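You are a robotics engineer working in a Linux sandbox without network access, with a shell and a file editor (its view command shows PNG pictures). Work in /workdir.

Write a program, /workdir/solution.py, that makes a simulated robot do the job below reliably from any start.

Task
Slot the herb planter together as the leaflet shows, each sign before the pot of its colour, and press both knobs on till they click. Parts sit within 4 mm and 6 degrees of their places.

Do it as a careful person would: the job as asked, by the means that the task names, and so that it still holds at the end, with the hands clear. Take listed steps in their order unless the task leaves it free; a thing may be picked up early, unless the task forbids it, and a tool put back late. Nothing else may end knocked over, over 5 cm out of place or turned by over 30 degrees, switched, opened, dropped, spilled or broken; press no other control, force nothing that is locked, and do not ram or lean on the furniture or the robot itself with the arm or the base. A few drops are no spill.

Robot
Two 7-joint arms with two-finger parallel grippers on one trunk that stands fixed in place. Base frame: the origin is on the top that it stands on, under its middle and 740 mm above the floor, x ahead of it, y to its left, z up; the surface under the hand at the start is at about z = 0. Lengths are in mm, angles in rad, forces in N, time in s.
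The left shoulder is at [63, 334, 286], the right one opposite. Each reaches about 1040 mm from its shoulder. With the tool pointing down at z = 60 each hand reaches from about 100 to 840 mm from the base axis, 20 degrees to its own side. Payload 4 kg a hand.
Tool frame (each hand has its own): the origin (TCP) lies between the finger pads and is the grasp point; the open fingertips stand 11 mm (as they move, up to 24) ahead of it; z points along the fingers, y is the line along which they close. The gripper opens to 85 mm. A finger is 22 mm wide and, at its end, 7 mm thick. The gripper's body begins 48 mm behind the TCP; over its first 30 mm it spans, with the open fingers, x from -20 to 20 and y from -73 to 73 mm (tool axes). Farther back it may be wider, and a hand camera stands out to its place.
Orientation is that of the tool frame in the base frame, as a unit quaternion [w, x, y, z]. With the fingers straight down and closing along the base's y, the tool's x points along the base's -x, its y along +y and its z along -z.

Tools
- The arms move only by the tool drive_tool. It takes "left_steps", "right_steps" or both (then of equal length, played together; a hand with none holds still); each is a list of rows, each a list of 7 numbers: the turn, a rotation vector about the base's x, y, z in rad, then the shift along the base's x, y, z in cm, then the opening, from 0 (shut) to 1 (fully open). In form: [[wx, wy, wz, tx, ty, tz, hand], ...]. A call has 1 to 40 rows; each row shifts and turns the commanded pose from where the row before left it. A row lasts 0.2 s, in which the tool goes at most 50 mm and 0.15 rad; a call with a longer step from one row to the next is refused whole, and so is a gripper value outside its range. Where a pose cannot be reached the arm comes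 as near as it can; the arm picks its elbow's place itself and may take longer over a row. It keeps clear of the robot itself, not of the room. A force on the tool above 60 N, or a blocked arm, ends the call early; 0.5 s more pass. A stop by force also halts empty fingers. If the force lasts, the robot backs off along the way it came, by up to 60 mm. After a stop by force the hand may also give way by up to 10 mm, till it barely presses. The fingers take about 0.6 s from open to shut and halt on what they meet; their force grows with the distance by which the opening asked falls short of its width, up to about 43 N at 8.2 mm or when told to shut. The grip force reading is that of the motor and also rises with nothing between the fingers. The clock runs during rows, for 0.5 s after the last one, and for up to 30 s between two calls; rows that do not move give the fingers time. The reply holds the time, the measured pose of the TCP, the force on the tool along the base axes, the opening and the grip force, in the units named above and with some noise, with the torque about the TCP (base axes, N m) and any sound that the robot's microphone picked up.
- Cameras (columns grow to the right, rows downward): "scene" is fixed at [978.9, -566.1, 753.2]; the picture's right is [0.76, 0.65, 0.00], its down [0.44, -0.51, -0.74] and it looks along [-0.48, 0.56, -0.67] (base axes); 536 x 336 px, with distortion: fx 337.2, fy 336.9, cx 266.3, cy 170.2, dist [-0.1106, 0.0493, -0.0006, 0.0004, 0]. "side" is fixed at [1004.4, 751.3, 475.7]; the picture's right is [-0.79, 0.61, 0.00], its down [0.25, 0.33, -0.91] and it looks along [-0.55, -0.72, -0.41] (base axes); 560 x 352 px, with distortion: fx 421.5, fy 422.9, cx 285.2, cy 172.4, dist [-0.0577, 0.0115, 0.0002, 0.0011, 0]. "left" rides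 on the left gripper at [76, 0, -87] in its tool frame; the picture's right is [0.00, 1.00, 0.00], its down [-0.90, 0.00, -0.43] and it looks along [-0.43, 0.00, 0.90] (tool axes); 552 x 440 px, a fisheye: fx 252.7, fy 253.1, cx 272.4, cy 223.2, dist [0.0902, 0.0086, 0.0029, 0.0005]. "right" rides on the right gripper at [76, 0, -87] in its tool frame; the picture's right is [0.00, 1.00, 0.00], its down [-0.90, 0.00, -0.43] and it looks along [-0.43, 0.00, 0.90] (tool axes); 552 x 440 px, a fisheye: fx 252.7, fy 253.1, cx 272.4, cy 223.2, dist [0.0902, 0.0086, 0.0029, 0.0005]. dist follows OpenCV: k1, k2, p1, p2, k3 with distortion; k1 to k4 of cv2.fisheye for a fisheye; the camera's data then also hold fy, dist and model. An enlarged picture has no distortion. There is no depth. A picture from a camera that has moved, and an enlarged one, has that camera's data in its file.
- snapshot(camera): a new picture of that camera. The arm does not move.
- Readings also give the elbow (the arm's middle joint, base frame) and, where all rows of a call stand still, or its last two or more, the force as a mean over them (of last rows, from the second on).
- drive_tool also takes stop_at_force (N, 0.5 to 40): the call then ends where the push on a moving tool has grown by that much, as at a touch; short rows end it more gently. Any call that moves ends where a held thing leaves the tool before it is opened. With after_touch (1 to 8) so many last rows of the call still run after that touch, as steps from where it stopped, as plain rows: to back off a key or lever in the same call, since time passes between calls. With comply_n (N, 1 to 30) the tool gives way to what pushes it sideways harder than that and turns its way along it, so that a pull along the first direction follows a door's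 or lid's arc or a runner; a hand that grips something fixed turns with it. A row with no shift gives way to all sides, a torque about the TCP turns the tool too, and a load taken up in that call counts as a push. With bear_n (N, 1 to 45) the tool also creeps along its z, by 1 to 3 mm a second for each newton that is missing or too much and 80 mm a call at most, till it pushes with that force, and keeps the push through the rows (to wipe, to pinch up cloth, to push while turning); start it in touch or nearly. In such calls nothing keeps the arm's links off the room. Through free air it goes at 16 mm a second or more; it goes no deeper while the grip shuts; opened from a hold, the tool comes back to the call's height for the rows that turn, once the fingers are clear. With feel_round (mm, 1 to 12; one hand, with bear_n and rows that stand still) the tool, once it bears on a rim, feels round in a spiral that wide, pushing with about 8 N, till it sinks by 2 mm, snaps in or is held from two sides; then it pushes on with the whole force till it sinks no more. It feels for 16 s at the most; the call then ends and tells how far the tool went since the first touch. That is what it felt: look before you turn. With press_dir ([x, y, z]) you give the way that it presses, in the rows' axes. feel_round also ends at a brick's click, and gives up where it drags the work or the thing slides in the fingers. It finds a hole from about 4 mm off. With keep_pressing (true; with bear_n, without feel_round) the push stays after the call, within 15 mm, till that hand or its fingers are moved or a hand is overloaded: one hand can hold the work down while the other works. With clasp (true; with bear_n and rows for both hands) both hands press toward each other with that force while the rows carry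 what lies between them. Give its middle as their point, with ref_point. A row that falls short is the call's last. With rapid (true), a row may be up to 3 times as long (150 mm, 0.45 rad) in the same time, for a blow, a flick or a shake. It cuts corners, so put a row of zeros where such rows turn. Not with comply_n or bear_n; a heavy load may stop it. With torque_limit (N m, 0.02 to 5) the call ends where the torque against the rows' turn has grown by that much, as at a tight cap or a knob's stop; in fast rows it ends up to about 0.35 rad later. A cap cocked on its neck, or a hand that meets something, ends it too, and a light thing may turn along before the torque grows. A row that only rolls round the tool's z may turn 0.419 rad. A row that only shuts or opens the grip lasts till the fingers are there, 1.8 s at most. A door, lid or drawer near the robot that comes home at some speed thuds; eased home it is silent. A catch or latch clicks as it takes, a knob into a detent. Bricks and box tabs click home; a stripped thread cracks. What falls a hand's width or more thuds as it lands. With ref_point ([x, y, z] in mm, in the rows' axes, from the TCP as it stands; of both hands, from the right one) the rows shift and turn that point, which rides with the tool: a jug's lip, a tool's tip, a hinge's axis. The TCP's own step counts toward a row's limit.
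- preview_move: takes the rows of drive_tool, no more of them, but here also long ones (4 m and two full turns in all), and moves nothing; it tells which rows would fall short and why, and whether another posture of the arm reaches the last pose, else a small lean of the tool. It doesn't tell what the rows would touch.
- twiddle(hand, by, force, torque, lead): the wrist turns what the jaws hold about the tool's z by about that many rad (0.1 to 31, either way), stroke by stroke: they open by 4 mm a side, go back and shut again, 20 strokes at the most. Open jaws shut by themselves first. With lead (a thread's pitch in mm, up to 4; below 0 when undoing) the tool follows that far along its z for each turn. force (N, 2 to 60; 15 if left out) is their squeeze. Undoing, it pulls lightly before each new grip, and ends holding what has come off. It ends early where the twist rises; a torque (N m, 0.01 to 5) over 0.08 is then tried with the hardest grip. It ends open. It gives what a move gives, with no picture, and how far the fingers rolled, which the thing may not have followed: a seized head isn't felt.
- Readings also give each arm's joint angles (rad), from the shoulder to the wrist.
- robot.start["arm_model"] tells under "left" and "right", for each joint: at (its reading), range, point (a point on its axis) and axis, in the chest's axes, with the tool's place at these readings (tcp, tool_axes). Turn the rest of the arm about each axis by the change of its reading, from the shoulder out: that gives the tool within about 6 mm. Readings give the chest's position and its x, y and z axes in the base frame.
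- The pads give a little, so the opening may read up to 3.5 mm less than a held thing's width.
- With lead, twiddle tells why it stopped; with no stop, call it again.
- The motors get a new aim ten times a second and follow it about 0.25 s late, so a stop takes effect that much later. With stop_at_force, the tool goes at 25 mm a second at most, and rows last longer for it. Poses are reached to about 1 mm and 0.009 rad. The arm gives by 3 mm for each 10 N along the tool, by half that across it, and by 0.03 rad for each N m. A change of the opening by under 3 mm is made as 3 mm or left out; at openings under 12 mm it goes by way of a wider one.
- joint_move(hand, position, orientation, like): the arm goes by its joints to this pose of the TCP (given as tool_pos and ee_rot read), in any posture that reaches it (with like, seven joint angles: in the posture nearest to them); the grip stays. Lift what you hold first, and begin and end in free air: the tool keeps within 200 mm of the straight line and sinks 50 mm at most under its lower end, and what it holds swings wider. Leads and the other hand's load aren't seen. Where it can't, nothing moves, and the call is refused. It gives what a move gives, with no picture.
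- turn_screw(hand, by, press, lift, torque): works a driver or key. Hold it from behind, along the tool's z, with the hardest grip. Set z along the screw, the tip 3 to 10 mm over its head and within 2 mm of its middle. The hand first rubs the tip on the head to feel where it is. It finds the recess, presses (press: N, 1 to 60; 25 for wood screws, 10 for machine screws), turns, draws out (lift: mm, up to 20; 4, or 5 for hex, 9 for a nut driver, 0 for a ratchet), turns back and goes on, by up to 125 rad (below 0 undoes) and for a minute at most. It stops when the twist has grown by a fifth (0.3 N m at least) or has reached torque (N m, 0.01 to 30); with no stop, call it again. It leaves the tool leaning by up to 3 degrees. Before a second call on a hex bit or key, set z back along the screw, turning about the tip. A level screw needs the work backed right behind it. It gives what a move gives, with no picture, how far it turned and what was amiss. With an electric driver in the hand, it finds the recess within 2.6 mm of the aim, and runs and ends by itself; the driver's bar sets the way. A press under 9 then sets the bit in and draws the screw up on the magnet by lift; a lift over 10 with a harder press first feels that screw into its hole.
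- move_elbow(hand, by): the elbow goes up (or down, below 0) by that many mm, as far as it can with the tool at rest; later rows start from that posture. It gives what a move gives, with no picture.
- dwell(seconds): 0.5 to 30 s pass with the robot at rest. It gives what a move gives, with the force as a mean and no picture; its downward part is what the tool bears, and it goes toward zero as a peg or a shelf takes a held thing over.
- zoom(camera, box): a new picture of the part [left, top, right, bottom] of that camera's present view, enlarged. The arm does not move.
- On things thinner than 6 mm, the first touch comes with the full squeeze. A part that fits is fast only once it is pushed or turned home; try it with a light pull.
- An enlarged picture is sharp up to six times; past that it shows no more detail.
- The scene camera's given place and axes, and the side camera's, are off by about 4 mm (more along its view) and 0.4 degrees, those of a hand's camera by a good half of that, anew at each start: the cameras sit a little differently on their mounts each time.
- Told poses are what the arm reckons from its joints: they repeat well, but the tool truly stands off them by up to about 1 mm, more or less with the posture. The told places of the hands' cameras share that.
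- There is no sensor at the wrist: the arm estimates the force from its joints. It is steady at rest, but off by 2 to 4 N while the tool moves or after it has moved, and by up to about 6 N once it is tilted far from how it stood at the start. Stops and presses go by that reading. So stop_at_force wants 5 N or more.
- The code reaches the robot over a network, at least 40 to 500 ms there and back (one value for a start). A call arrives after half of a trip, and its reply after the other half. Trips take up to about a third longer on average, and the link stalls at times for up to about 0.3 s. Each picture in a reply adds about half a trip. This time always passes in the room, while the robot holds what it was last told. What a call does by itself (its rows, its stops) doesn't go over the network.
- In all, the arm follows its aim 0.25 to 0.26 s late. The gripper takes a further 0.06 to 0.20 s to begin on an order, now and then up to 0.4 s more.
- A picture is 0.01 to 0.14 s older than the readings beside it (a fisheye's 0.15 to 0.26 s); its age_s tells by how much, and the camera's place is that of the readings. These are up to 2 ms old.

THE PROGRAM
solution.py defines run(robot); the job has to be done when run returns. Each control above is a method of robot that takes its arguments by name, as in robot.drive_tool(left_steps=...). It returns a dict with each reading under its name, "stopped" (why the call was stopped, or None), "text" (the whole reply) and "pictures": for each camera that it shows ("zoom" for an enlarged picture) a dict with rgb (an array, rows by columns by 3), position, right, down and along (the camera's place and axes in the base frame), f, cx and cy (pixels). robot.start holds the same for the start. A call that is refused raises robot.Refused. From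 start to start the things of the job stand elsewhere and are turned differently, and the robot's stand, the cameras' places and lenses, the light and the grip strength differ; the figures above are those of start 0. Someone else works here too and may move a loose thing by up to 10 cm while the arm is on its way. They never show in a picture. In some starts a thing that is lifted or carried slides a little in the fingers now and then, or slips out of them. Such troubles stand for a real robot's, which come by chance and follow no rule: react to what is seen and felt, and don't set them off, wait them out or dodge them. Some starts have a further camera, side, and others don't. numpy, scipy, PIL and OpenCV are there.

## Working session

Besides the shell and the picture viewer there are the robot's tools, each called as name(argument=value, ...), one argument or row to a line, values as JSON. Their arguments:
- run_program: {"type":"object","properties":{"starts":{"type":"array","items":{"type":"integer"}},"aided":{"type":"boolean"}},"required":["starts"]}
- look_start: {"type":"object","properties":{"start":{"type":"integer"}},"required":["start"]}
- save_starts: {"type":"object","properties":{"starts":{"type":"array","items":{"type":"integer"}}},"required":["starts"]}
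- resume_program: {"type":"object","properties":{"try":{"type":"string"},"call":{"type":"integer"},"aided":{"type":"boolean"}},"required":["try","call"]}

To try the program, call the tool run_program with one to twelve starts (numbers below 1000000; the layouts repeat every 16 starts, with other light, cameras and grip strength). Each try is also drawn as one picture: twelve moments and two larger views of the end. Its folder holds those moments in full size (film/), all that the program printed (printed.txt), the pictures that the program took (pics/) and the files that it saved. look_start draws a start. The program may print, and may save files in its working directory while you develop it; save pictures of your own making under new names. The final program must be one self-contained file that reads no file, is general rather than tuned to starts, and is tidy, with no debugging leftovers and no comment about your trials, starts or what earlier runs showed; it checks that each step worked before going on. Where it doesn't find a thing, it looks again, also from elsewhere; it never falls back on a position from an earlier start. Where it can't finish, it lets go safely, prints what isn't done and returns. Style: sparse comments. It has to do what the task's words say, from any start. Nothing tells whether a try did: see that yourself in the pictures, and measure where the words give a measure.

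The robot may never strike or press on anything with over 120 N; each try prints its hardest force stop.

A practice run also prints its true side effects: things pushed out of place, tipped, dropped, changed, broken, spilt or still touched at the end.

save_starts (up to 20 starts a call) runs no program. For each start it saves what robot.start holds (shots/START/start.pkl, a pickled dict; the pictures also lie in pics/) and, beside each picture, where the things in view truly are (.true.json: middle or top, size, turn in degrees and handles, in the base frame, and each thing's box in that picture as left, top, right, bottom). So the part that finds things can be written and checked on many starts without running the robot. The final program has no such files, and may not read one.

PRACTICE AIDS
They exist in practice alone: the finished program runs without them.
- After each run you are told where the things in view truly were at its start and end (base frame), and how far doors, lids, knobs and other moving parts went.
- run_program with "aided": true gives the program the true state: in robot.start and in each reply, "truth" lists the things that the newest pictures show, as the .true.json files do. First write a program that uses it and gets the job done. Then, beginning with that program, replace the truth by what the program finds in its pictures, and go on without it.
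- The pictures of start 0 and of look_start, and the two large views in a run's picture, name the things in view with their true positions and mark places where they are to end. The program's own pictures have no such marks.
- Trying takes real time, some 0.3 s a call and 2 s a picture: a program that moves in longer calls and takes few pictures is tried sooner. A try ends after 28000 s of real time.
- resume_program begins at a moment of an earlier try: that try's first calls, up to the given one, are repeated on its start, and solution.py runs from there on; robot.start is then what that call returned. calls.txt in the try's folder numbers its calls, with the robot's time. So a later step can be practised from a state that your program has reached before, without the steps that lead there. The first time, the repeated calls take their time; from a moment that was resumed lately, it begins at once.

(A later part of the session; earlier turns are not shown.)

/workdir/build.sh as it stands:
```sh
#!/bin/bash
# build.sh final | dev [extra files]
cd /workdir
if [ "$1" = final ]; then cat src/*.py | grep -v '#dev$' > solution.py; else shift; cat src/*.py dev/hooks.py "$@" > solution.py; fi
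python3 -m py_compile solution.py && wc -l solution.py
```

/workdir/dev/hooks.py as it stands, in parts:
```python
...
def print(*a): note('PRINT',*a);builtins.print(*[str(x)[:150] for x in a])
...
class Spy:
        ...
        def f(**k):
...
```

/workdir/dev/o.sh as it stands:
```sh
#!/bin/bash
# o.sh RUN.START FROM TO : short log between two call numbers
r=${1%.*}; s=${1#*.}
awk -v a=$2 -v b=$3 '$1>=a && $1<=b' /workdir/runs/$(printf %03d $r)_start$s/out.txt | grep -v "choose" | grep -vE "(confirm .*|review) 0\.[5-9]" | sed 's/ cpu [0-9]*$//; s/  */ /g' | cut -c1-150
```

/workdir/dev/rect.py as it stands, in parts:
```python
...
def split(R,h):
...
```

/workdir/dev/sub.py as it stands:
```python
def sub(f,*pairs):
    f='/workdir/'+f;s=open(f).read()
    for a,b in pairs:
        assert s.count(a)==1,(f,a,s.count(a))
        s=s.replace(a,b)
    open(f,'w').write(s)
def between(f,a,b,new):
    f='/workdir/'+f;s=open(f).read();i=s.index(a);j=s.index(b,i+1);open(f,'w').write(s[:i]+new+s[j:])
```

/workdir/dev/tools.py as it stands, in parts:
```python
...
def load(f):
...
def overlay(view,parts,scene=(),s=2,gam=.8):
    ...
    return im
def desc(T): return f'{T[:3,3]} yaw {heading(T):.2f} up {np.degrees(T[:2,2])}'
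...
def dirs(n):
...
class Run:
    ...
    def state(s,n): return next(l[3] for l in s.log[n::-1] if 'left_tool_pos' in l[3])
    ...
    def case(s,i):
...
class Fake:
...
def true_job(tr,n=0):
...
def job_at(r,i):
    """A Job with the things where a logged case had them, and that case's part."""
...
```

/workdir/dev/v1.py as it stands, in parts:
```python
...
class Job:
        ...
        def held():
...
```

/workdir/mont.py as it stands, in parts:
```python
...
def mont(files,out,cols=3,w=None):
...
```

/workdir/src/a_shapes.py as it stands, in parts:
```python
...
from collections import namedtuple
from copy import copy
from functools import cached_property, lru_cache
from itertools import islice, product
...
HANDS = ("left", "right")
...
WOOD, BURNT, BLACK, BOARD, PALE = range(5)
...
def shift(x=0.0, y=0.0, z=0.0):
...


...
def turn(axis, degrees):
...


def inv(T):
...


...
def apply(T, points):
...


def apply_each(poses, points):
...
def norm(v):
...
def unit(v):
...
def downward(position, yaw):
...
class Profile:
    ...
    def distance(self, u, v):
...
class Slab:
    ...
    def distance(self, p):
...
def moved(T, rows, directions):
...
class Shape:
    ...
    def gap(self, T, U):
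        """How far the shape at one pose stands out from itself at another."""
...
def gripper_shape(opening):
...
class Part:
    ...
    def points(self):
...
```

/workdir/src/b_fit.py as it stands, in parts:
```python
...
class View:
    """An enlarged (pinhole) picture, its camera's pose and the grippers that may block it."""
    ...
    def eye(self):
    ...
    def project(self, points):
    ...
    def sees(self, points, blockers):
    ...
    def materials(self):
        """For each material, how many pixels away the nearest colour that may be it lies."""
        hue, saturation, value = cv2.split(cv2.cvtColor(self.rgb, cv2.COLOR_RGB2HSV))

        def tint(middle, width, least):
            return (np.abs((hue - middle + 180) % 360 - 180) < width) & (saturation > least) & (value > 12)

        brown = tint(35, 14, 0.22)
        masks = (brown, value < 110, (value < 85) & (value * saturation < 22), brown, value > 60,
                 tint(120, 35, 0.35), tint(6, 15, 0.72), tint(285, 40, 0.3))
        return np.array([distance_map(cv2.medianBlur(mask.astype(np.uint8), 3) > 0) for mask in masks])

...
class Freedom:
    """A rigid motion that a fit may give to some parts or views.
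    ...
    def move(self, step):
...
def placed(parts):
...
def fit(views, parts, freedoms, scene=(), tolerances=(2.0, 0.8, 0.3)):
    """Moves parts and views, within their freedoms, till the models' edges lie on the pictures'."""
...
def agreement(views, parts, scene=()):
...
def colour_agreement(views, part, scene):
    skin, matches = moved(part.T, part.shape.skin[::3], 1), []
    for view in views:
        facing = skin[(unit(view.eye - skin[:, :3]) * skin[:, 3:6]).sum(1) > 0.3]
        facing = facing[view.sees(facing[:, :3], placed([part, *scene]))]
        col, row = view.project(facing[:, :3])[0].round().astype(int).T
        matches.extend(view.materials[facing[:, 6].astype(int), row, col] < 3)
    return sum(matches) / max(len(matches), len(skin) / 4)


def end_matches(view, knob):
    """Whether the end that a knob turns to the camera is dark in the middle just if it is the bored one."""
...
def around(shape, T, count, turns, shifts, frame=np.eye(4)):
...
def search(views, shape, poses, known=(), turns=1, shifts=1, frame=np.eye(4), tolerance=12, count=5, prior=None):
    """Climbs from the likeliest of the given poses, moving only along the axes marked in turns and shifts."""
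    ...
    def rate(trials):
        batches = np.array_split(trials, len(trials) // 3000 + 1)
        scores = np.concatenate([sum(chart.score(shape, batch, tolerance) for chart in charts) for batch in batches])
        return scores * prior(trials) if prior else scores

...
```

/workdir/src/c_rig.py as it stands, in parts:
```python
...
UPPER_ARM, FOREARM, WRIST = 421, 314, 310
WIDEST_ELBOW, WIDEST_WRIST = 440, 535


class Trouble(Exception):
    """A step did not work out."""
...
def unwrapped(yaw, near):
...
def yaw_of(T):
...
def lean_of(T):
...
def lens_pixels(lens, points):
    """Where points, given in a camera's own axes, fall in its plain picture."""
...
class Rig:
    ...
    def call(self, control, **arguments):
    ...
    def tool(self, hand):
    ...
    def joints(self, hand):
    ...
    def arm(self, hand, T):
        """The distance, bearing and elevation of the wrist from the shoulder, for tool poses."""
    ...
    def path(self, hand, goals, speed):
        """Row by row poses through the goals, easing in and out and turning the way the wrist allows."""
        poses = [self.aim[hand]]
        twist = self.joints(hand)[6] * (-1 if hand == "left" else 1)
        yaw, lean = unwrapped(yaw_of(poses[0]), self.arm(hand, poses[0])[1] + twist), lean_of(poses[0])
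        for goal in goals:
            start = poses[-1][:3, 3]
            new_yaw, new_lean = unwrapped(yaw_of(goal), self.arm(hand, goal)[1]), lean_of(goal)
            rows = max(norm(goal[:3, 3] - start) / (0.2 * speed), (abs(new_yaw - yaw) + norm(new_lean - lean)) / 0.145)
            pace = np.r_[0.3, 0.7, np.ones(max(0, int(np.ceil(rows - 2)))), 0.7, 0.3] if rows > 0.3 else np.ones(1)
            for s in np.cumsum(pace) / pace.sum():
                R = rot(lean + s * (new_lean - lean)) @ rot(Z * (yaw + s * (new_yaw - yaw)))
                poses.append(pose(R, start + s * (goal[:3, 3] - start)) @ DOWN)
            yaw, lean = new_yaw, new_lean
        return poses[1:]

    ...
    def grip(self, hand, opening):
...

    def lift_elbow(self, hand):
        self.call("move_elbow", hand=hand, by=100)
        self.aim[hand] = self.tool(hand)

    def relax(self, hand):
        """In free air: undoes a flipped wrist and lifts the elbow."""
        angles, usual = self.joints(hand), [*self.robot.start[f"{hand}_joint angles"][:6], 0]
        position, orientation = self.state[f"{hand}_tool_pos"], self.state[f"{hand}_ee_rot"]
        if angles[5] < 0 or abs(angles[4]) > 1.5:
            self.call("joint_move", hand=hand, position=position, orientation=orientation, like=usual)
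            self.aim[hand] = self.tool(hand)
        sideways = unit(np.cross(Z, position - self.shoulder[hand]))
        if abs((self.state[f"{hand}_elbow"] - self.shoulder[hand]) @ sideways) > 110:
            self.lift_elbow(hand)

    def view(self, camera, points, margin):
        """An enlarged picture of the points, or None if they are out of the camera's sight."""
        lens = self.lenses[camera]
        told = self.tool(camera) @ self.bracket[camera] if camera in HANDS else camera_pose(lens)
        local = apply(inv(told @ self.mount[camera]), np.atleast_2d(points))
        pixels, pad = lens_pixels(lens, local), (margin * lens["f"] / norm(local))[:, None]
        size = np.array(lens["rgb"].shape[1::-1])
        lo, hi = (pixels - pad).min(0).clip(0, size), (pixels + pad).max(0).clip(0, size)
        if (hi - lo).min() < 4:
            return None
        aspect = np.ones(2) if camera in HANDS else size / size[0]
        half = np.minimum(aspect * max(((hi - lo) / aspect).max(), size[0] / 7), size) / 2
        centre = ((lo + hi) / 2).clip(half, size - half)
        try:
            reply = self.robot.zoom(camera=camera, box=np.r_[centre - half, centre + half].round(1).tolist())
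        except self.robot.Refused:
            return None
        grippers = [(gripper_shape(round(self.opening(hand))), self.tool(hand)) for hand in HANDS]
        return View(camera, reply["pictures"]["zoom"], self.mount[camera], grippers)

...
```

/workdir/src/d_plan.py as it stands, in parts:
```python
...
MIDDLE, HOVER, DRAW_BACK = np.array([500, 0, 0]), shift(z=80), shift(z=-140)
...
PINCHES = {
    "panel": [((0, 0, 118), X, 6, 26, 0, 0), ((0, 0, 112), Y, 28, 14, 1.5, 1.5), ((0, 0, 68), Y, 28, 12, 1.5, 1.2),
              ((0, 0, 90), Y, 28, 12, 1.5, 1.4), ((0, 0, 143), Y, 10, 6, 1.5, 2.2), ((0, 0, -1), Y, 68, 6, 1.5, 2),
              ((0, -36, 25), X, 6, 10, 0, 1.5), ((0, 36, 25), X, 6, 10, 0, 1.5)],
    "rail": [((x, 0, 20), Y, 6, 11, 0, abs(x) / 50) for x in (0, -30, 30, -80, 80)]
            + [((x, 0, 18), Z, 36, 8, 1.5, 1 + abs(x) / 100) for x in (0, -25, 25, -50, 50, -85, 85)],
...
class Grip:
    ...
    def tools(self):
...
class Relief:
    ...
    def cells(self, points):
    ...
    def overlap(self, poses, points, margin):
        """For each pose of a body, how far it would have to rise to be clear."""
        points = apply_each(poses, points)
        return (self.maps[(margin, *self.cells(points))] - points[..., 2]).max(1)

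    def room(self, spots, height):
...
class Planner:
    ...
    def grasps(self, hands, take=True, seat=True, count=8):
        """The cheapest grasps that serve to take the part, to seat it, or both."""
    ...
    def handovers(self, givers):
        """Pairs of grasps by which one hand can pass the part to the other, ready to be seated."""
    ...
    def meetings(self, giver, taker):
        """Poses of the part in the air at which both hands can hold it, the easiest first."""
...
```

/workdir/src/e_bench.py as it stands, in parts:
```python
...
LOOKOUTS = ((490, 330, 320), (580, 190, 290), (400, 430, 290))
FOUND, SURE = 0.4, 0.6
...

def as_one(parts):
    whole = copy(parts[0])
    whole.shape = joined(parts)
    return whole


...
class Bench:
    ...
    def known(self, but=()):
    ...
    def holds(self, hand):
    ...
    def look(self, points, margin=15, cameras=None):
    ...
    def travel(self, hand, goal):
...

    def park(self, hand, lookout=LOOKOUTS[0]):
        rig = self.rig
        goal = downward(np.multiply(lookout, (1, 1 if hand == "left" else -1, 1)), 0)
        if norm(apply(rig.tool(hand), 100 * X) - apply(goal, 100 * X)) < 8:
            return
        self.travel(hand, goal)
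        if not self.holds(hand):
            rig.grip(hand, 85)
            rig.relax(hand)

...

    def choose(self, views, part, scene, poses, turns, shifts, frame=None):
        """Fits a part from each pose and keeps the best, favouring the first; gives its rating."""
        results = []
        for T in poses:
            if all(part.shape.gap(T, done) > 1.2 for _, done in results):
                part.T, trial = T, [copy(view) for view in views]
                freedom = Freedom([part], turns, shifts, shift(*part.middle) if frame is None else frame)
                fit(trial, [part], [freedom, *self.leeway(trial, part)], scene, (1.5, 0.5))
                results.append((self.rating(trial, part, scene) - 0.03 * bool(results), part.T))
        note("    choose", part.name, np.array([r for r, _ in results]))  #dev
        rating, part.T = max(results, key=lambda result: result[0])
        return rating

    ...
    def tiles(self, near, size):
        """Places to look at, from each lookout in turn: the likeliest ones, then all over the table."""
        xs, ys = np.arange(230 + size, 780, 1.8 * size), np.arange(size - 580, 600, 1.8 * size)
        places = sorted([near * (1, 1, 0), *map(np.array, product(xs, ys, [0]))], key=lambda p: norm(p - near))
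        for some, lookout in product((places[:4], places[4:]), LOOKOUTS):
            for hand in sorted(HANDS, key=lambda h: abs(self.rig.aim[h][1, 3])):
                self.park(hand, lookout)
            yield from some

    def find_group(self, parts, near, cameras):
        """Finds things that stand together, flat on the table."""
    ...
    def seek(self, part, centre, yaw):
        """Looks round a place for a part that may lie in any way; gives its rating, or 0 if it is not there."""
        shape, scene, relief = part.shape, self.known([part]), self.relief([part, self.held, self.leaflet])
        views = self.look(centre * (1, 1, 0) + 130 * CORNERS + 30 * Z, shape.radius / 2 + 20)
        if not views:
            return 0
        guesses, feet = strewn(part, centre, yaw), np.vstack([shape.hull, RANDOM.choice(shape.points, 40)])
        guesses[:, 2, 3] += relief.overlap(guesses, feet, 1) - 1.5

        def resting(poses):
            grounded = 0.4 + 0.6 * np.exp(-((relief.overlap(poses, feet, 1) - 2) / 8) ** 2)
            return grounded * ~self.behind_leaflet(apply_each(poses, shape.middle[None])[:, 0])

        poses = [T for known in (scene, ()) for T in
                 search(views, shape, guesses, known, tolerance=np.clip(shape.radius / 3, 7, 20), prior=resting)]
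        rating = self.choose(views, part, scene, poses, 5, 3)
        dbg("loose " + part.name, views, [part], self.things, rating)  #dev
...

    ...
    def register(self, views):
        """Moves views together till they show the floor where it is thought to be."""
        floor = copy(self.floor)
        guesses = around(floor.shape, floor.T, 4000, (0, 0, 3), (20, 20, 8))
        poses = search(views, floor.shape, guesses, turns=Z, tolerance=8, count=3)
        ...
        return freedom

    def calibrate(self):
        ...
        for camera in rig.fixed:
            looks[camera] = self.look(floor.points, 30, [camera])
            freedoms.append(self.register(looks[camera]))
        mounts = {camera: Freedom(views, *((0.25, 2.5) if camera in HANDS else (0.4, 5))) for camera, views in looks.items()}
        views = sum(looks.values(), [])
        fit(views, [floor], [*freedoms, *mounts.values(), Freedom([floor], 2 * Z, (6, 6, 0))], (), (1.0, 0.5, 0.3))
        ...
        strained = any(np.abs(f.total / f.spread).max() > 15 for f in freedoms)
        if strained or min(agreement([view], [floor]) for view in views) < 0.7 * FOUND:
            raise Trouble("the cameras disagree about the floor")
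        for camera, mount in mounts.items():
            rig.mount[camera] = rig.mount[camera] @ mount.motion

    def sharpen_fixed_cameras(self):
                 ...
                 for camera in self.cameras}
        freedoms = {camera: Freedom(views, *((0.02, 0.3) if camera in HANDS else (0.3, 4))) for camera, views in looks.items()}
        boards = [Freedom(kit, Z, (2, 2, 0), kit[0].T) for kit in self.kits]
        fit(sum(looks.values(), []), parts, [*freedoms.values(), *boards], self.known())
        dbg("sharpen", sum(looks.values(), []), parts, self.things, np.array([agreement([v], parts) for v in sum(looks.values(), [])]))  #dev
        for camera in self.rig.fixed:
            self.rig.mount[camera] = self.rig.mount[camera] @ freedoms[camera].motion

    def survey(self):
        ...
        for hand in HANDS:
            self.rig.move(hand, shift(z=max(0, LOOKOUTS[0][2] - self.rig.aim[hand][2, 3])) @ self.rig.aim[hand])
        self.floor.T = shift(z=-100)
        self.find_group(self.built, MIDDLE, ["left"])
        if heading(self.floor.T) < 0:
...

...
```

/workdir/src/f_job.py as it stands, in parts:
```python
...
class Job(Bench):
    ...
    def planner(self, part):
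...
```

```bash
cd /workdir && python3 - <<'E'
exec(open('dev/sub.py').read())
sub('src/a_shapes.py',('from copy import copy\n','from contextlib import suppress\nfrom copy import copy\n'))
sub('src/c_rig.py',
('WIDEST_ELBOW, WIDEST_WRIST = 440, 535\n','WIDEST_ELBOW, WIDEST_WRIST = 440, 535\nEASY_POSTURE = [0, 0.3, 0, 1.5, 0, 1.35, 0]\n'),
('''            start = poses[-1][:3, 3]
            new_yaw, new_lean = unwrapped(yaw_of(goal), self.arm(hand, goal)[1]), lean_of(goal)
''','''            start = poses[-1][:3, 3]
            new_yaw, new_lean = unwrapped(yaw_of(goal), 0.85 * self.arm(hand, goal)[1] + 0.15 * yaw), lean_of(goal)
'''))
between('src/c_rig.py','    def lift_elbow(','    def view(','''    def lift_elbow(self, hand):
        with suppress(Trouble):
            self.call("move_elbow", hand=hand, by=100)
            self.aim[hand] = self.tool(hand)

    def unwind(self, hand, goal):
        """Goes by the joints to the easiest posture for a pose, if the arm has a way there."""
        *xyz, w = Rotation.from_matrix(goal[:3, :3]).as_quat().tolist()
        with suppress(Trouble):
            self.call("joint_move", hand=hand, position=goal[:3, 3].tolist(), orientation=[w, *xyz], like=EASY_POSTURE)
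            self.aim[hand] = self.tool(hand)

    def relax(self, hand):
        """In free air: undoes a flipped shoulder or wrist, and lifts the elbow."""
        angles = self.joints(hand)
        if min(angles[1], angles[5]) < 0 or abs(angles[4]) > 1.5:
            self.unwind(hand, self.tool(hand))
        sideways = unit(np.cross(Z, self.tool(hand)[:3, 3] - self.shoulder[hand]))
        if abs((self.state[f"{hand}_elbow"] - self.shoulder[hand]) @ sideways) > 110:
            self.lift_elbow(hand)

''')
sub('src/d_plan.py',
('''        points = apply_each(poses, points)
        return (self.maps[(margin, *self.cells(points))] - points[..., 2]).max(1)
''','''        bodies = (apply_each(some, points) for some in np.array_split(poses, len(poses) * len(points) // 100000 + 1))
        return np.concatenate([(self.maps[(margin, *self.cells(body))] - body[..., 2]).max(1) for body in bodies])
'''))
sub('src/b_fit.py',('len(trials) // 3000 + 1','len(trials) // 1500 + 1'))
between('src/e_bench.py','    def park(','    def choose(','''    def park(self, hand, place=LOOKOUTS[0]):
        rig, goal = self.rig, lookout(hand, place)
        if norm(apply(rig.tool(hand), 100 * X) - apply(goal, 100 * X)) < 8:
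            return
        self.travel(hand, goal)
        if not self.holds(hand):
            rig.grip(hand, 85)
            rig.relax(hand)

    def plausibility(self, part, scene):
        """From 0 to 1: how far a part keeps out of other things, and rests on one unless it is held."""
        core = apply(part.T, part.shape.skin[::5, :3] - 2 * part.shape.skin[::5, 3:6])
        near = [t for t in scene if norm(t.middle - part.middle) < t.shape.radius + part.shape.radius]
        gaps = [core[:, 2]] + [t.shape.distance(apply(inv(t.T), core)) for t in near]
        clash = sum((gap < 0).mean() for gap in gaps)
        floating = part is not self.held and min(gap.min() for gap in gaps) > 9
        return max(0, 1 - 2 * clash) * (0.65 if floating else 1) * (1 if part.T[2, 2] > 0.7 else 0.93)

    def rating(self, views, part, scene):
        """From 0 to 1: how well the pictures bear a thing's pose out."""
        rating = agreement(views, [part], scene) * min(1, 0.3 + colour_agreement(views, part, scene))
        if part.kind == "knob" and rating and not end_matches(min(views, key=lambda v: norm(v.eye - part.middle)), part):
            rating *= 0.6
        return rating * self.plausibility(part, scene) if part.kind in PINCHES else rating

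''')
sub('src/e_bench.py',
('def as_one(parts):','''def lookout(hand, place=LOOKOUTS[0]):
    return downward(np.multiply(place, (1, 1 if hand == "left" else -1, 1)), 0)


def as_one(parts):'''),
('for some, lookout in product((places[:4], places[4:]), LOOKOUTS):','for some, post in product((places[:4], places[4:]), LOOKOUTS):'),
('self.park(hand, lookout)','self.park(hand, post)'),
('''        floor = copy(self.floor)
        guesses''','''        if not views:
            raise Trouble("the floor is out of sight")
        floor = copy(self.floor)
        guesses'''),
('around(floor.shape, floor.T, 4000, (0, 0, 3), (20, 20, 8))','around(floor.shape, floor.T, 10000, (0, 0, 3), (25, 25, 15))'),
('''            looks[camera] = self.look(floor.points, 30, [camera])
            freedoms.append(self.register(looks[camera]))
        mounts = {camera: Freedom(views, *((0.25, 2.5) if camera in HANDS else (0.4, 5))) for camera, views in looks.items()}
''','''            with suppress(Trouble):
                views = self.look(floor.points, 35, [camera])
                freedoms.append(self.register(views))
                looks[camera] = views
        mounts = {c: Freedom(looks[c], *((0.25, 2.5) if c in HANDS else (0.4, 5))) for c in looks}
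'''),
('''        if strained or min(agreement([view], [floor]) for view in views) < 0.7 * FOUND:
            raise Trouble("the cameras disagree about the floor")
''','''        trusted = [c for c in looks if min(agreement([view], [floor]) for view in looks[c]) > 0.7 * FOUND]
        if strained or not set(HANDS) <= set(trusted):
            raise Trouble("the cameras disagree about the floor")
        self.cameras = trusted
'''),
('''        freedoms = {camera: Freedom(views, *((0.02, 0.3) if camera in HANDS else (0.3, 4))) for camera, views in looks.items()}
''','''        freedoms = {c: Freedom(looks[c], *((0.02, 0.3) if c in HANDS else (0.3, 4))) for c in looks}
'''),
('''        for camera in self.rig.fixed:
            self.rig.mount''','''        for camera in set(looks) - set(HANDS):
            self.rig.mount'''),
('''            self.rig.move(hand, shift(z=max(0, LOOKOUTS[0][2] - self.rig.aim[hand][2, 3])) @ self.rig.aim[hand])
''','''            self.rig.move(hand, shift(z=max(0, LOOKOUTS[0][2] - self.rig.aim[hand][2, 3])) @ self.rig.aim[hand])
            self.rig.unwind(hand, lookout(hand))
'''))
E
cat > /tmp/k.py <<'E'
import resource
exec(open('dev/tools.py').read())
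m=lambda:resource.getrusage(0).ru_maxrss//1024
r=Run('14.7');j,p,v=job_at(r,82);print(m())
print(j.seek(p,p.middle,0),m());p.T=p.T@turn(X,180)@shift(z=-62);pl=j.planner(p);g=next(pl.handovers(pl.grasps(HANDS,seat=False,count=500)),None);print(g and next(pl.meetings(*g))[:3,3],m())
r=Run('17.17')
for n in (48,49):
    j.floor.T=shift(495,29,0)@turn(Z,66);f=j.register([r.view(n)]);print(f.total)
for n in list(range(16))+list(range(200,240)):
    j=Job(Fake(n))
    for h in HANDS:
        k=len(j.rig.path(h,[shift(z=20)@j.rig.aim[h]],200))
        if k>5:print('spin',n,h,k)
    if n>=200:print(n,*[f"{c}{np.round(j.rig.lenses[c]['position'],-1).astype(int)}" for c in j.rig.fixed],end='\n' if n%2 else ' || ')
E
python3 /tmp/k.py; cat dev/stats.py | head -30; python3 dev/stats.py 17 2>&1 | cut -c1-200 | tail -50
```

```text
161
    choose purple pot [0.27 0.24 0.31 0.47 0.3  0.24 0.25 0.36 0.44 0.23]
loose purple pot 0.47
    choose purple pot [0.67 0.46 0.38]
confirm purple pot 0.67
0.6725978168246829 249
[404.52 -71.63 103.23] 249
    choose floor [0.78 0.75 0.75]
[-0.   -0.   -0.   -2.93 -1.61 -3.07]
    choose floor [0.34 0.3  0.32]
# lowest ratings and worst errors per kind of look
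import sys,re,glob,numpy as np,collections
S=collections.defaultdict(list)
for n in sys.argv[1:]:
    for f in glob.glob(f'/workdir/runs/{int(n):03d}_*/out.txt'):
        for l in open(f):
            m=re.match(r'\d+\s+\[(\d+)\] (\w+) (?:green |orange |purple )?([a-z ]*?) ?(\[[^\]]*\]|[\d.]+) ',l)
            if m:
                v=np.array(m[4].strip('[]').split(),float);S[m[2],m[3]].append((v.min() if m[2] in('calib','sharpen') else v[0],f.split('/')[-2].replace('_start','.').lstrip('0')+':'+m[1],v))
for k,v in sorted(S.items()):
    v.sort(key=lambda a:a[0]);x=''
    if k[0]=='seated':
        a=np.array([w[2] for w in v]);x=f'shift {np.abs(a[:,1:4]).max(0).round(1)} turn {np.abs(a[:,4:]).max(0).round(1)}'
    print(*k,len(v),'med %.2f'%v[len(v)//2][0],' '.join(f'{a:.2f}({b})' for a,b,_ in v[:3]),x)
calib  10 med 0.75 0.70(17.23:1) 0.73(17.20:1) 0.74(17.25:1) 
confirm bar 13 med 0.79 0.73(17.28:88) 0.74(17.19:88) 0.74(17.22:90) 
confirm deck 13 med 0.71 0.66(17.31:34) 0.66(17.31:35) 0.68(17.28:34) 
confirm knob 39 med 0.82 0.11(17.19:109) 0.23(17.19:105) 0.26(17.19:107) 
confirm panel 20 med 0.82 0.74(17.22:6) 0.75(17.30:14) 0.79(17.28:6) 
confirm pot 31 med 0.75 0.02(17.20:64) 0.66(17.22:59) 0.68(17.25:59) 
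confirm rail 20 med 0.73 0.55(17.26:20) 0.56(17.28:20) 0.58(17.23:21) 
confirm sign 30 med 0.91 0.73(17.30:81) 0.73(17.22:82) 0.74(17.23:85) 
gauge bar 18 med 0.69 0.63(17.23:97) 0.65(17.26:91) 0.67(17.23:99) 
gauge deck 22 med 0.65 0.60(17.23:41) 0.61(17.23:43) 0.62(17.23:39) 
gauge knob 36 med 0.73 0.67(17.28:109) 0.68(17.22:112) 0.68(17.22:114) 
gauge panel 40 med 0.77 0.70(17.23:11) 0.70(17.23:19) 0.71(17.30:9) 
gauge pot 58 med 0.74 0.69(17.28:60) 0.70(17.25:54) 0.70(17.28:62) 
gauge rail 40 med 0.73 0.65(17.23:31) 0.67(17.23:33) 0.68(17.26:30) 
gauge sign 54 med 0.77 0.72(17.28:83) 0.72(17.28:85) 0.73(17.28:75) 
group floor 14 med 0.47 0.41(17.23:0) 0.43(17.28:0) 0.44(17.20:0) 
group pot board 10 med 0.75 0.69(17.26:2) 0.70(17.21:2) 0.73(17.28:2) 
group rail board 10 med 0.69 0.64(17.28:3) 0.67(17.23:3) 0.68(17.30:3) 
held bar 27 med 0.81 0.76(17.23:98) 0.76(17.19:90) 0.76(17.26:92) 
held deck 32 med 0.76 0.70(17.22:40) 0.72(17.31:36) 0.72(17.22:37) 
held knob 56 med 0.74 0.52(17.23:113) 0.57(17.22:115) 0.59(17.26:107) 
held panel 63 med 0.80 0.63(17.22:18) 0.67(17.28:17) 0.69(17.28:15) 
held pot 116 med 0.71 0.52(17.25:65) 0.55(17.30:64) 0.56(17.25:63) 
held rail 60 med 0.83 0.59(17.23:23) 0.59(17.22:30) 0.65(17.22:32) 
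held sign 101 med 0.78 0.58(17.30:87) 0.60(17.28:86) 0.61(17.31:87) 
leaflet  10 med 0.73 0.52(17.28:5) 0.54(17.20:5) 0.58(17.25:5) 
loose knob 21 med 0.76 0.15(17.19:108) 0.27(17.19:104) 0.29(17.19:106) 
review  3 med 0.71 0.62(17.20:59) 0.71(17.20:58) 0.77(17.20:60) 
seated bar 18 med 0.79 0.72(17.26:120) 0.73(17.22:124) 0.76(17.19:94) shift [0.8 0.9 0.5] turn [1.  0.1 0.3]
seated deck 20 med 0.73 0.66(17.28:113) 0.68(17.23:44) 0.68(17.23:119) shift [0.8 1.1 0.3] turn [0.2 0.  0.3]
seated knob 36 med 0.88 0.45(17.21:103) 0.75(17.19:128) 0.77(17.30:113) shift [0.8 1.7 1.9] turn [0.5 1.  0. ]
seated panel 20 med 0.85 0.79(17.28:19) 0.80(17.19:19) 0.80(17.22:20) shift [0.8 1.6 0.6] turn [0.2 0.1 0.3]
seated pot 58 med 0.81 0.62(17.31:118) 0.65(17.25:119) 0.68(17.30:49) shift [1.2 1.  0.8] turn [0.5 0.4 0. ]
seated rail 20 med 0.80 0.69(17.22:34) 0.74(17.23:27) 0.75(17.28:26) shift [1.6 0.6 1.4] turn [0.4 0.1 0.2]
seated sign 54 med 0.79 0.60(17.28:87) 0.67(17.21:87) 0.67(17.30:88) shift [1.4 1.5 0.9] turn [0.5 0.2 2.1]
sharpen  10 med 0.63 0.57(17.28:4) 0.58(17.30:4) 0.60(17.20:4) Traceback (most recent call last):
  File "/tmp/k.py", line 8, in <module>
    j.floor.T=shift(495,29,0)@turn(Z,66);f=j.register([r.view(n)]);print(f.total)
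                                           ~~~~~~~~~~^^^^^^^^^^^^^
  File "/workdir/src/e_bench.py", line 246, in register
    raise Trouble("the floor is not where it was")
Trouble: the floor is not where it was
```

```bash
cd /workdir && cat > /tmp/k.py <<'E'
exec(open('dev/tools.py').read())
r=Run('17.17');j=Job(Fake());v=r.view(49);fl=j.floor;T0=shift(495,29,0)@turn(Z,66)
poses=search([v],fl.shape,around(fl.shape,T0,10000,(0,0,3),(25,25,15)),turns=Z,tolerance=8,count=3)
print(j.choose([v],fl,[],poses,(.3,.3,1),3),desc(inv(T0)@fl.T),agreement([v],[fl]),colour_agreement([v],fl,[]),v.eye,v.f)
ims=[overlay(v,[fl])]
fit([v],[fl],[Freedom([fl],1,30)]);print(desc(inv(T0)@fl.T),agreement([v],[fl]),(inv(v.T)@fl.T)[:3,3]-(inv(v.T)@T0)[:3,3]);ims.append(overlay(v,[fl]))
mont(ims,'/tmp/a.png',2,900)
for n in list(range(16))+list(range(200,240)):
    j=Job(Fake(n))
    for h in HANDS:
        k=len(j.rig.path(h,[shift(z=20)@j.rig.aim[h]],200))
        if k>5:print('spin',n,h,k)
    if n>=200:print(n,*[f"{c}{np.round(j.rig.lenses[c]['position'],-1).astype(int)}" for c in j.rig.fixed],end='\n' if n%2 else ' || ')
E
python3 /tmp/k.py
```

```text
    choose floor [0.34 0.32]
0.33612437017600716 [-8.87  2.76 -8.28] yaw 0.71 up [-0.09 -0.25] 0.7211806322570784 0.1643835616438356 [1502.3  799.7  377.7] 2678.4
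[-0.9  -1.42 -5.7 ] yaw 0.51 up [-0.22 -0.1 ] 0.7274981676774007 [-1.68  5.57  1.21]
200 scene[ 850 -620  790] side[ 1140 -1080   490] || 201 scene[1100  640  630] side[1710 1050  860]
202 scene[800 540 900] side[1120  710  380] || 203 scene[1140 -460  720] side[ 870 -840  330]
204 scene[ 900 -810 1030] side[1380 -780  550] || 205 scene[ 880 -520  860] side[1350  960  550]
206 scene[ 940 -680  640] side[1150  680  410] || 207 scene[970 460 900] side[1090 -700  450]
208 scene[870 500 900] side[1220 -570  370] || 209 scene[910 610 770] side[ 760 -850  360]
210 scene[930 520 870] side[1530  770  530] || 211 scene[1180  790 1010] side[1220 -540  520]
212 scene[1200 -900  840] side[1030  750  440] || 213 scene[890 490 890] side[1400  820  610]
214 scene[1040  680  660] side[1010 -760  420] || 215 scene[1090 -610  630] side[ 1520 -1310   600]
216 scene[ 890 -700  670] side[1170  610  480] || 217 scene[1230  460  660] side[ 920 -820  440]
218 scene[1050  540  750] side[1020 -650  530] || 219 scene[ 980 -530  800] side[1480 -830  370]
220 scene[780 510 900] side[1000  760  370] || 221 scene[1200 -620 1070] side[1060  740  510]
222 scene[ 820 -560  860] side[1340 -890  570] || 223 scene[1060  550  770] side[ 940 -790  430]
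224 scene[970 630 710] side[1260 -940  610] || 225 scene[ 870 -500  860] side[1190  610  360]
226 scene[990 360 920] side[1280  560  370] || 227 scene[ 800 -680  740] side[1110  750  360]
228 scene[1020  670  620] side[1010 -790  380] || 229 scene[1210  530 1120] side[1210  610  320]
230 scene[990 660 730] side[1160 -590  560] || 231 scene[910 530 900] side[1100 -670  530]
232 scene[940 400 920] side[1340  900  590] || 233 scene[1110  630  630] side[ 960 -780  500]
234 scene[1000  680 1170] side[1090  700  470] || 235 scene[ 980 -660  640] side[ 1230 -1470   570]
236 scene[ 940 -580  660] side[980 750 390] || 237 scene[ 980 -610  700] side[ 1610 -1200   600]
238 scene[1170  870  910] side[  960 -1080   690] || 239 scene[1200  760 1020] side[1170  700  360]
```

View /tmp/a.png

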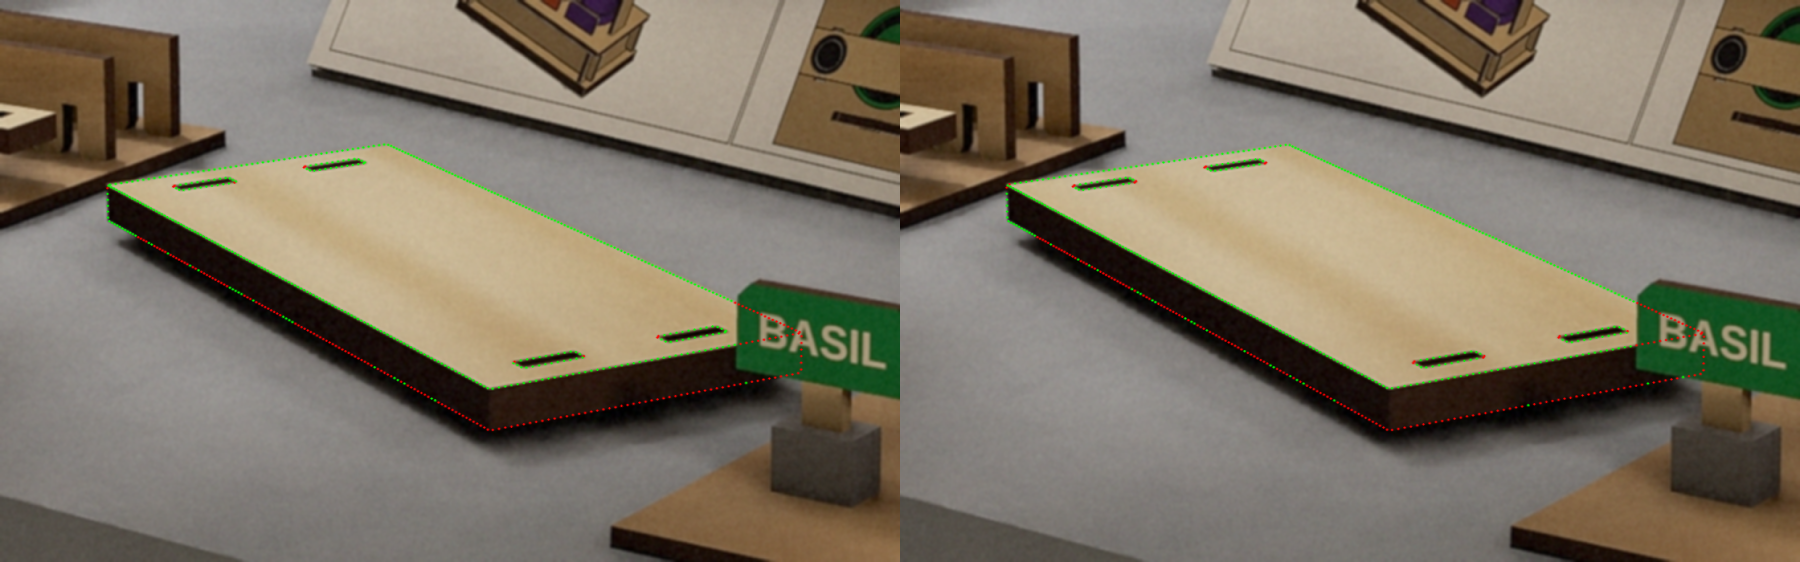

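```bash
cd /workdir && python3 - <<'E'
exec(open('dev/sub.py').read())
sub('src/b_fit.py',('skin[:, 3:6]).sum(1) > 0.3]','skin[:, 3:6]).sum(1) > 0.17]'))
E
cat > dev/colours.py <<'E'
# colour masks on the saved starts' plain pictures
exec(open('/workdir/dev/tools.py').read())
import collections
S=collections.defaultdict(list);H=collections.defaultdict(list)
TR={}
for d in sorted(glob.glob('/workdir/runs/01[1-7]_*')):
    k=int(d.split('start')[-1])%16
    if k not in TR and os.path.exists(d+'/log.pkl'):
        for l in pickle.load(open(d+'/log.pkl','rb'))[:30]:
            t=l[3].get('truth')
            if t and len(t)>14 and 'knob' in t[13]['name'] and 'knob' in t[14]['name']:TR[k]=t;break
for n in list(range(16))+list(range(200,240)):
    if n%16 not in TR:continue
    j=true_job(TR[n%16],n)
    for c,l in j.rig.lenses.items():
        f=l['f']*(1.5 if c in HANDS else 2);w,h=(1000,900) if c in HANDS else (1100,700)
        u,v=np.meshgrid(np.arange(w)-w/2,np.arange(h)-h/2);m=lens_pixels(l,np.stack([u,v,0*u+f],-1).reshape(-1,3)).reshape(h,w,2)
        view=View(c,dict(l,rgb=cv2.remap(np.asarray(l['rgb']),m.astype('f4'),None,1),f=f,cx=w/2,cy=h/2),np.eye(4),[(gripper_shape(85),j.rig.tool(x)) for x in HANDS])
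        hsv=cv2.cvtColor(view.rgb,cv2.COLOR_RGB2HSV)
        for p in [j.floor,j.deck,*j.order[5:8]]:
            sk=moved(p.T,p.shape.skin[::3],1);sk=sk[((unit(view.eye-sk[:,:3])*sk[:,3:6]).sum(1)>(.6 if p.colour else .15))&(sk[:,6]!=BURNT)];sk=sk[view.sees(sk[:,:3],placed(j.known()))]
            if len(sk)<15:continue
            col,row=view.project(sk[:,:3])[0].round().astype(int).T
            S[p.name].append(((view.materials[sk[:,6].astype(int),row,col]<3).mean(),n,c));q=hsv[row,col];q[:,0]=(q[:,0]+30)%360-30;H[p.name].append(np.median(q,0))
for k,v in S.items():
    v.sort();print(k,len(v),[(round(float(a),2),b,c) for a,b,c in v[:5]],'med',round(v[len(v)//2][0],2),'\n    hsv',*np.quantile(H[k],[.02,.5,.98],axis=0))
E
timeout 570 python3 dev/colours.py
```

```text
floor 224 [(0.0, 208, 'right'), (0.03, 1, 'right'), (0.09, 235, 'scene'), (0.12, 1, 'scene'), (0.17, 15, 'scene')] med 1.0 
    hsv [ 34.71   0.17 176.37] [ 39.85   0.31 209.88] [ 46.56   0.4  248.97]
deck 200 [(0.08, 208, 'right'), (0.18, 1, 'right'), (0.2, 235, 'scene'), (0.38, 15, 'scene'), (0.57, 1, 'scene')] med 1.0 
    hsv [ 33.9    0.16 168.11] [ 39.33   0.31 212.95] [ 45.8    0.42 253.22]
green pot 192 [(0.33, 224, 'left'), (0.41, 3, 'left'), (0.42, 221, 'left'), (0.43, 208, 'left'), (0.46, 2, 'left')] med 0.93 
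    hsv [115.85   0.45   6.75] [126.79   0.79  49.62] [137.1    0.94 102.95]
orange pot 198 [(0.6, 15, 'scene'), (0.7, 215, 'side'), (0.73, 221, 'left'), (0.75, 7, 'scene'), (0.75, 207, 'left')] med 1.0 
    hsv [ 4.58  0.78 14.96] [10.58  0.94 64.06] [ 16.34   0.97 117.07]
purple pot 199 [(0.31, 224, 'left'), (0.33, 225, 'left'), (0.39, 221, 'left'), (0.41, 205, 'left'), (0.44, 14, 'left')] med 0.91 
    hsv [263.6    0.5    4.76] [276.68   0.72  38.69] [297.46   0.82  81.93]
```

```bash
cd /workdir && python3 - <<'E'
exec(open('dev/sub.py').read())
sub('src/b_fit.py',('(saturation > least) & (value > 12)','(saturation > least) & (value > 7)'),
('''        brown = tint(35, 14, 0.22)
        masks = (brown, value''','''        brown, cream = tint(35, 14, 0.22), tint(42, 22, 0.09) & (value > 165)
        masks = (brown | cream, value'''))
E
timeout 280 python3 dev/colours.py | grep -v hsv; cat > /tmp/k.py <<'E'
exec(open('dev/tools.py').read())
def dbg(*a):pass
for d in dirs(17)+dirs(13):
    if not os.path.exists(d+'/log.pkl'):continue
    r=Run(d);v=r.case(0)[0];j=Job(Fake());j.look=lambda *a:v;j.park=lambda *a:0;j.floor.T=shift(z=-100);j.find_group(j.built,MIDDLE,['left'])
E
python3 /tmp/k.py | awk '{printf "%s %s %s %s|",$3,$4,$5,$6}'; echo; dev/o.sh 17.19 640 700 | grep -A12 "== knob" | head -30; grep -l "move_elbow" runs/017*/out.txt | xargs -n1 tail -1 | grep -o "'move_elbow': ([0-9]*" | tr '\n' ' '
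```

```text
floor 224 [(0.52, 208, 'right'), (0.9, 4, 'scene'), (0.9, 235, 'scene'), (0.92, 204, 'scene'), (0.95, 232, 'scene')] med 1.0 
deck 200 [(0.69, 208, 'right'), (0.93, 235, 'scene'), (0.98, 234, 'scene'), (0.98, 226, 'right'), (0.98, 239, 'left')] med 1.0 
green pot 192 [(0.53, 221, 'left'), (0.6, 1, 'left'), (0.61, 2, 'left'), (0.61, 225, 'left'), (0.62, 226, 'scene')] med 0.95 
orange pot 198 [(0.6, 15, 'scene'), (0.7, 215, 'side'), (0.75, 7, 'scene'), (0.8, 4, 'scene'), (0.82, 230, 'side')] med 1.0 
purple pot 199 [(0.37, 225, 'left'), (0.41, 224, 'left'), (0.44, 221, 'left'), (0.45, 3, 'left'), (0.45, 205, 'left')] med 0.93 
[0.7 0.43 0.23] |[0.7 0.32 0.32] |[0.69 0.44 0.43] |[0.83 0.48 0.3 ]|[0.7 0.46 0.45] |[0.72 0.41 0.37] |[0.7 0.46 0.47] |[0.66 0.19 0.02] |[0.81 0.49 0.19] |[0.67 0.04 0.18] |[0.7 0.46 0.3 ]|[0.68 0.42 0. ]|[0.73 0.43 0.06] |[0.81 0.48 0.4 ]|[0.7 0.4 0.39] |[0.7 0.46 0.36] |[0.7 0.35 0.23] |[0.71 0.47 0.48] |[0.84 0.55 0.51] |
'move_elbow': (4 'move_elbow': (3 
```

```bash
cd /workdir; ./build.sh dev; df -h /workdir | tail -1
```

```text
1921 solution.py
/dev/vda        252G   11G   72G  13% /
```

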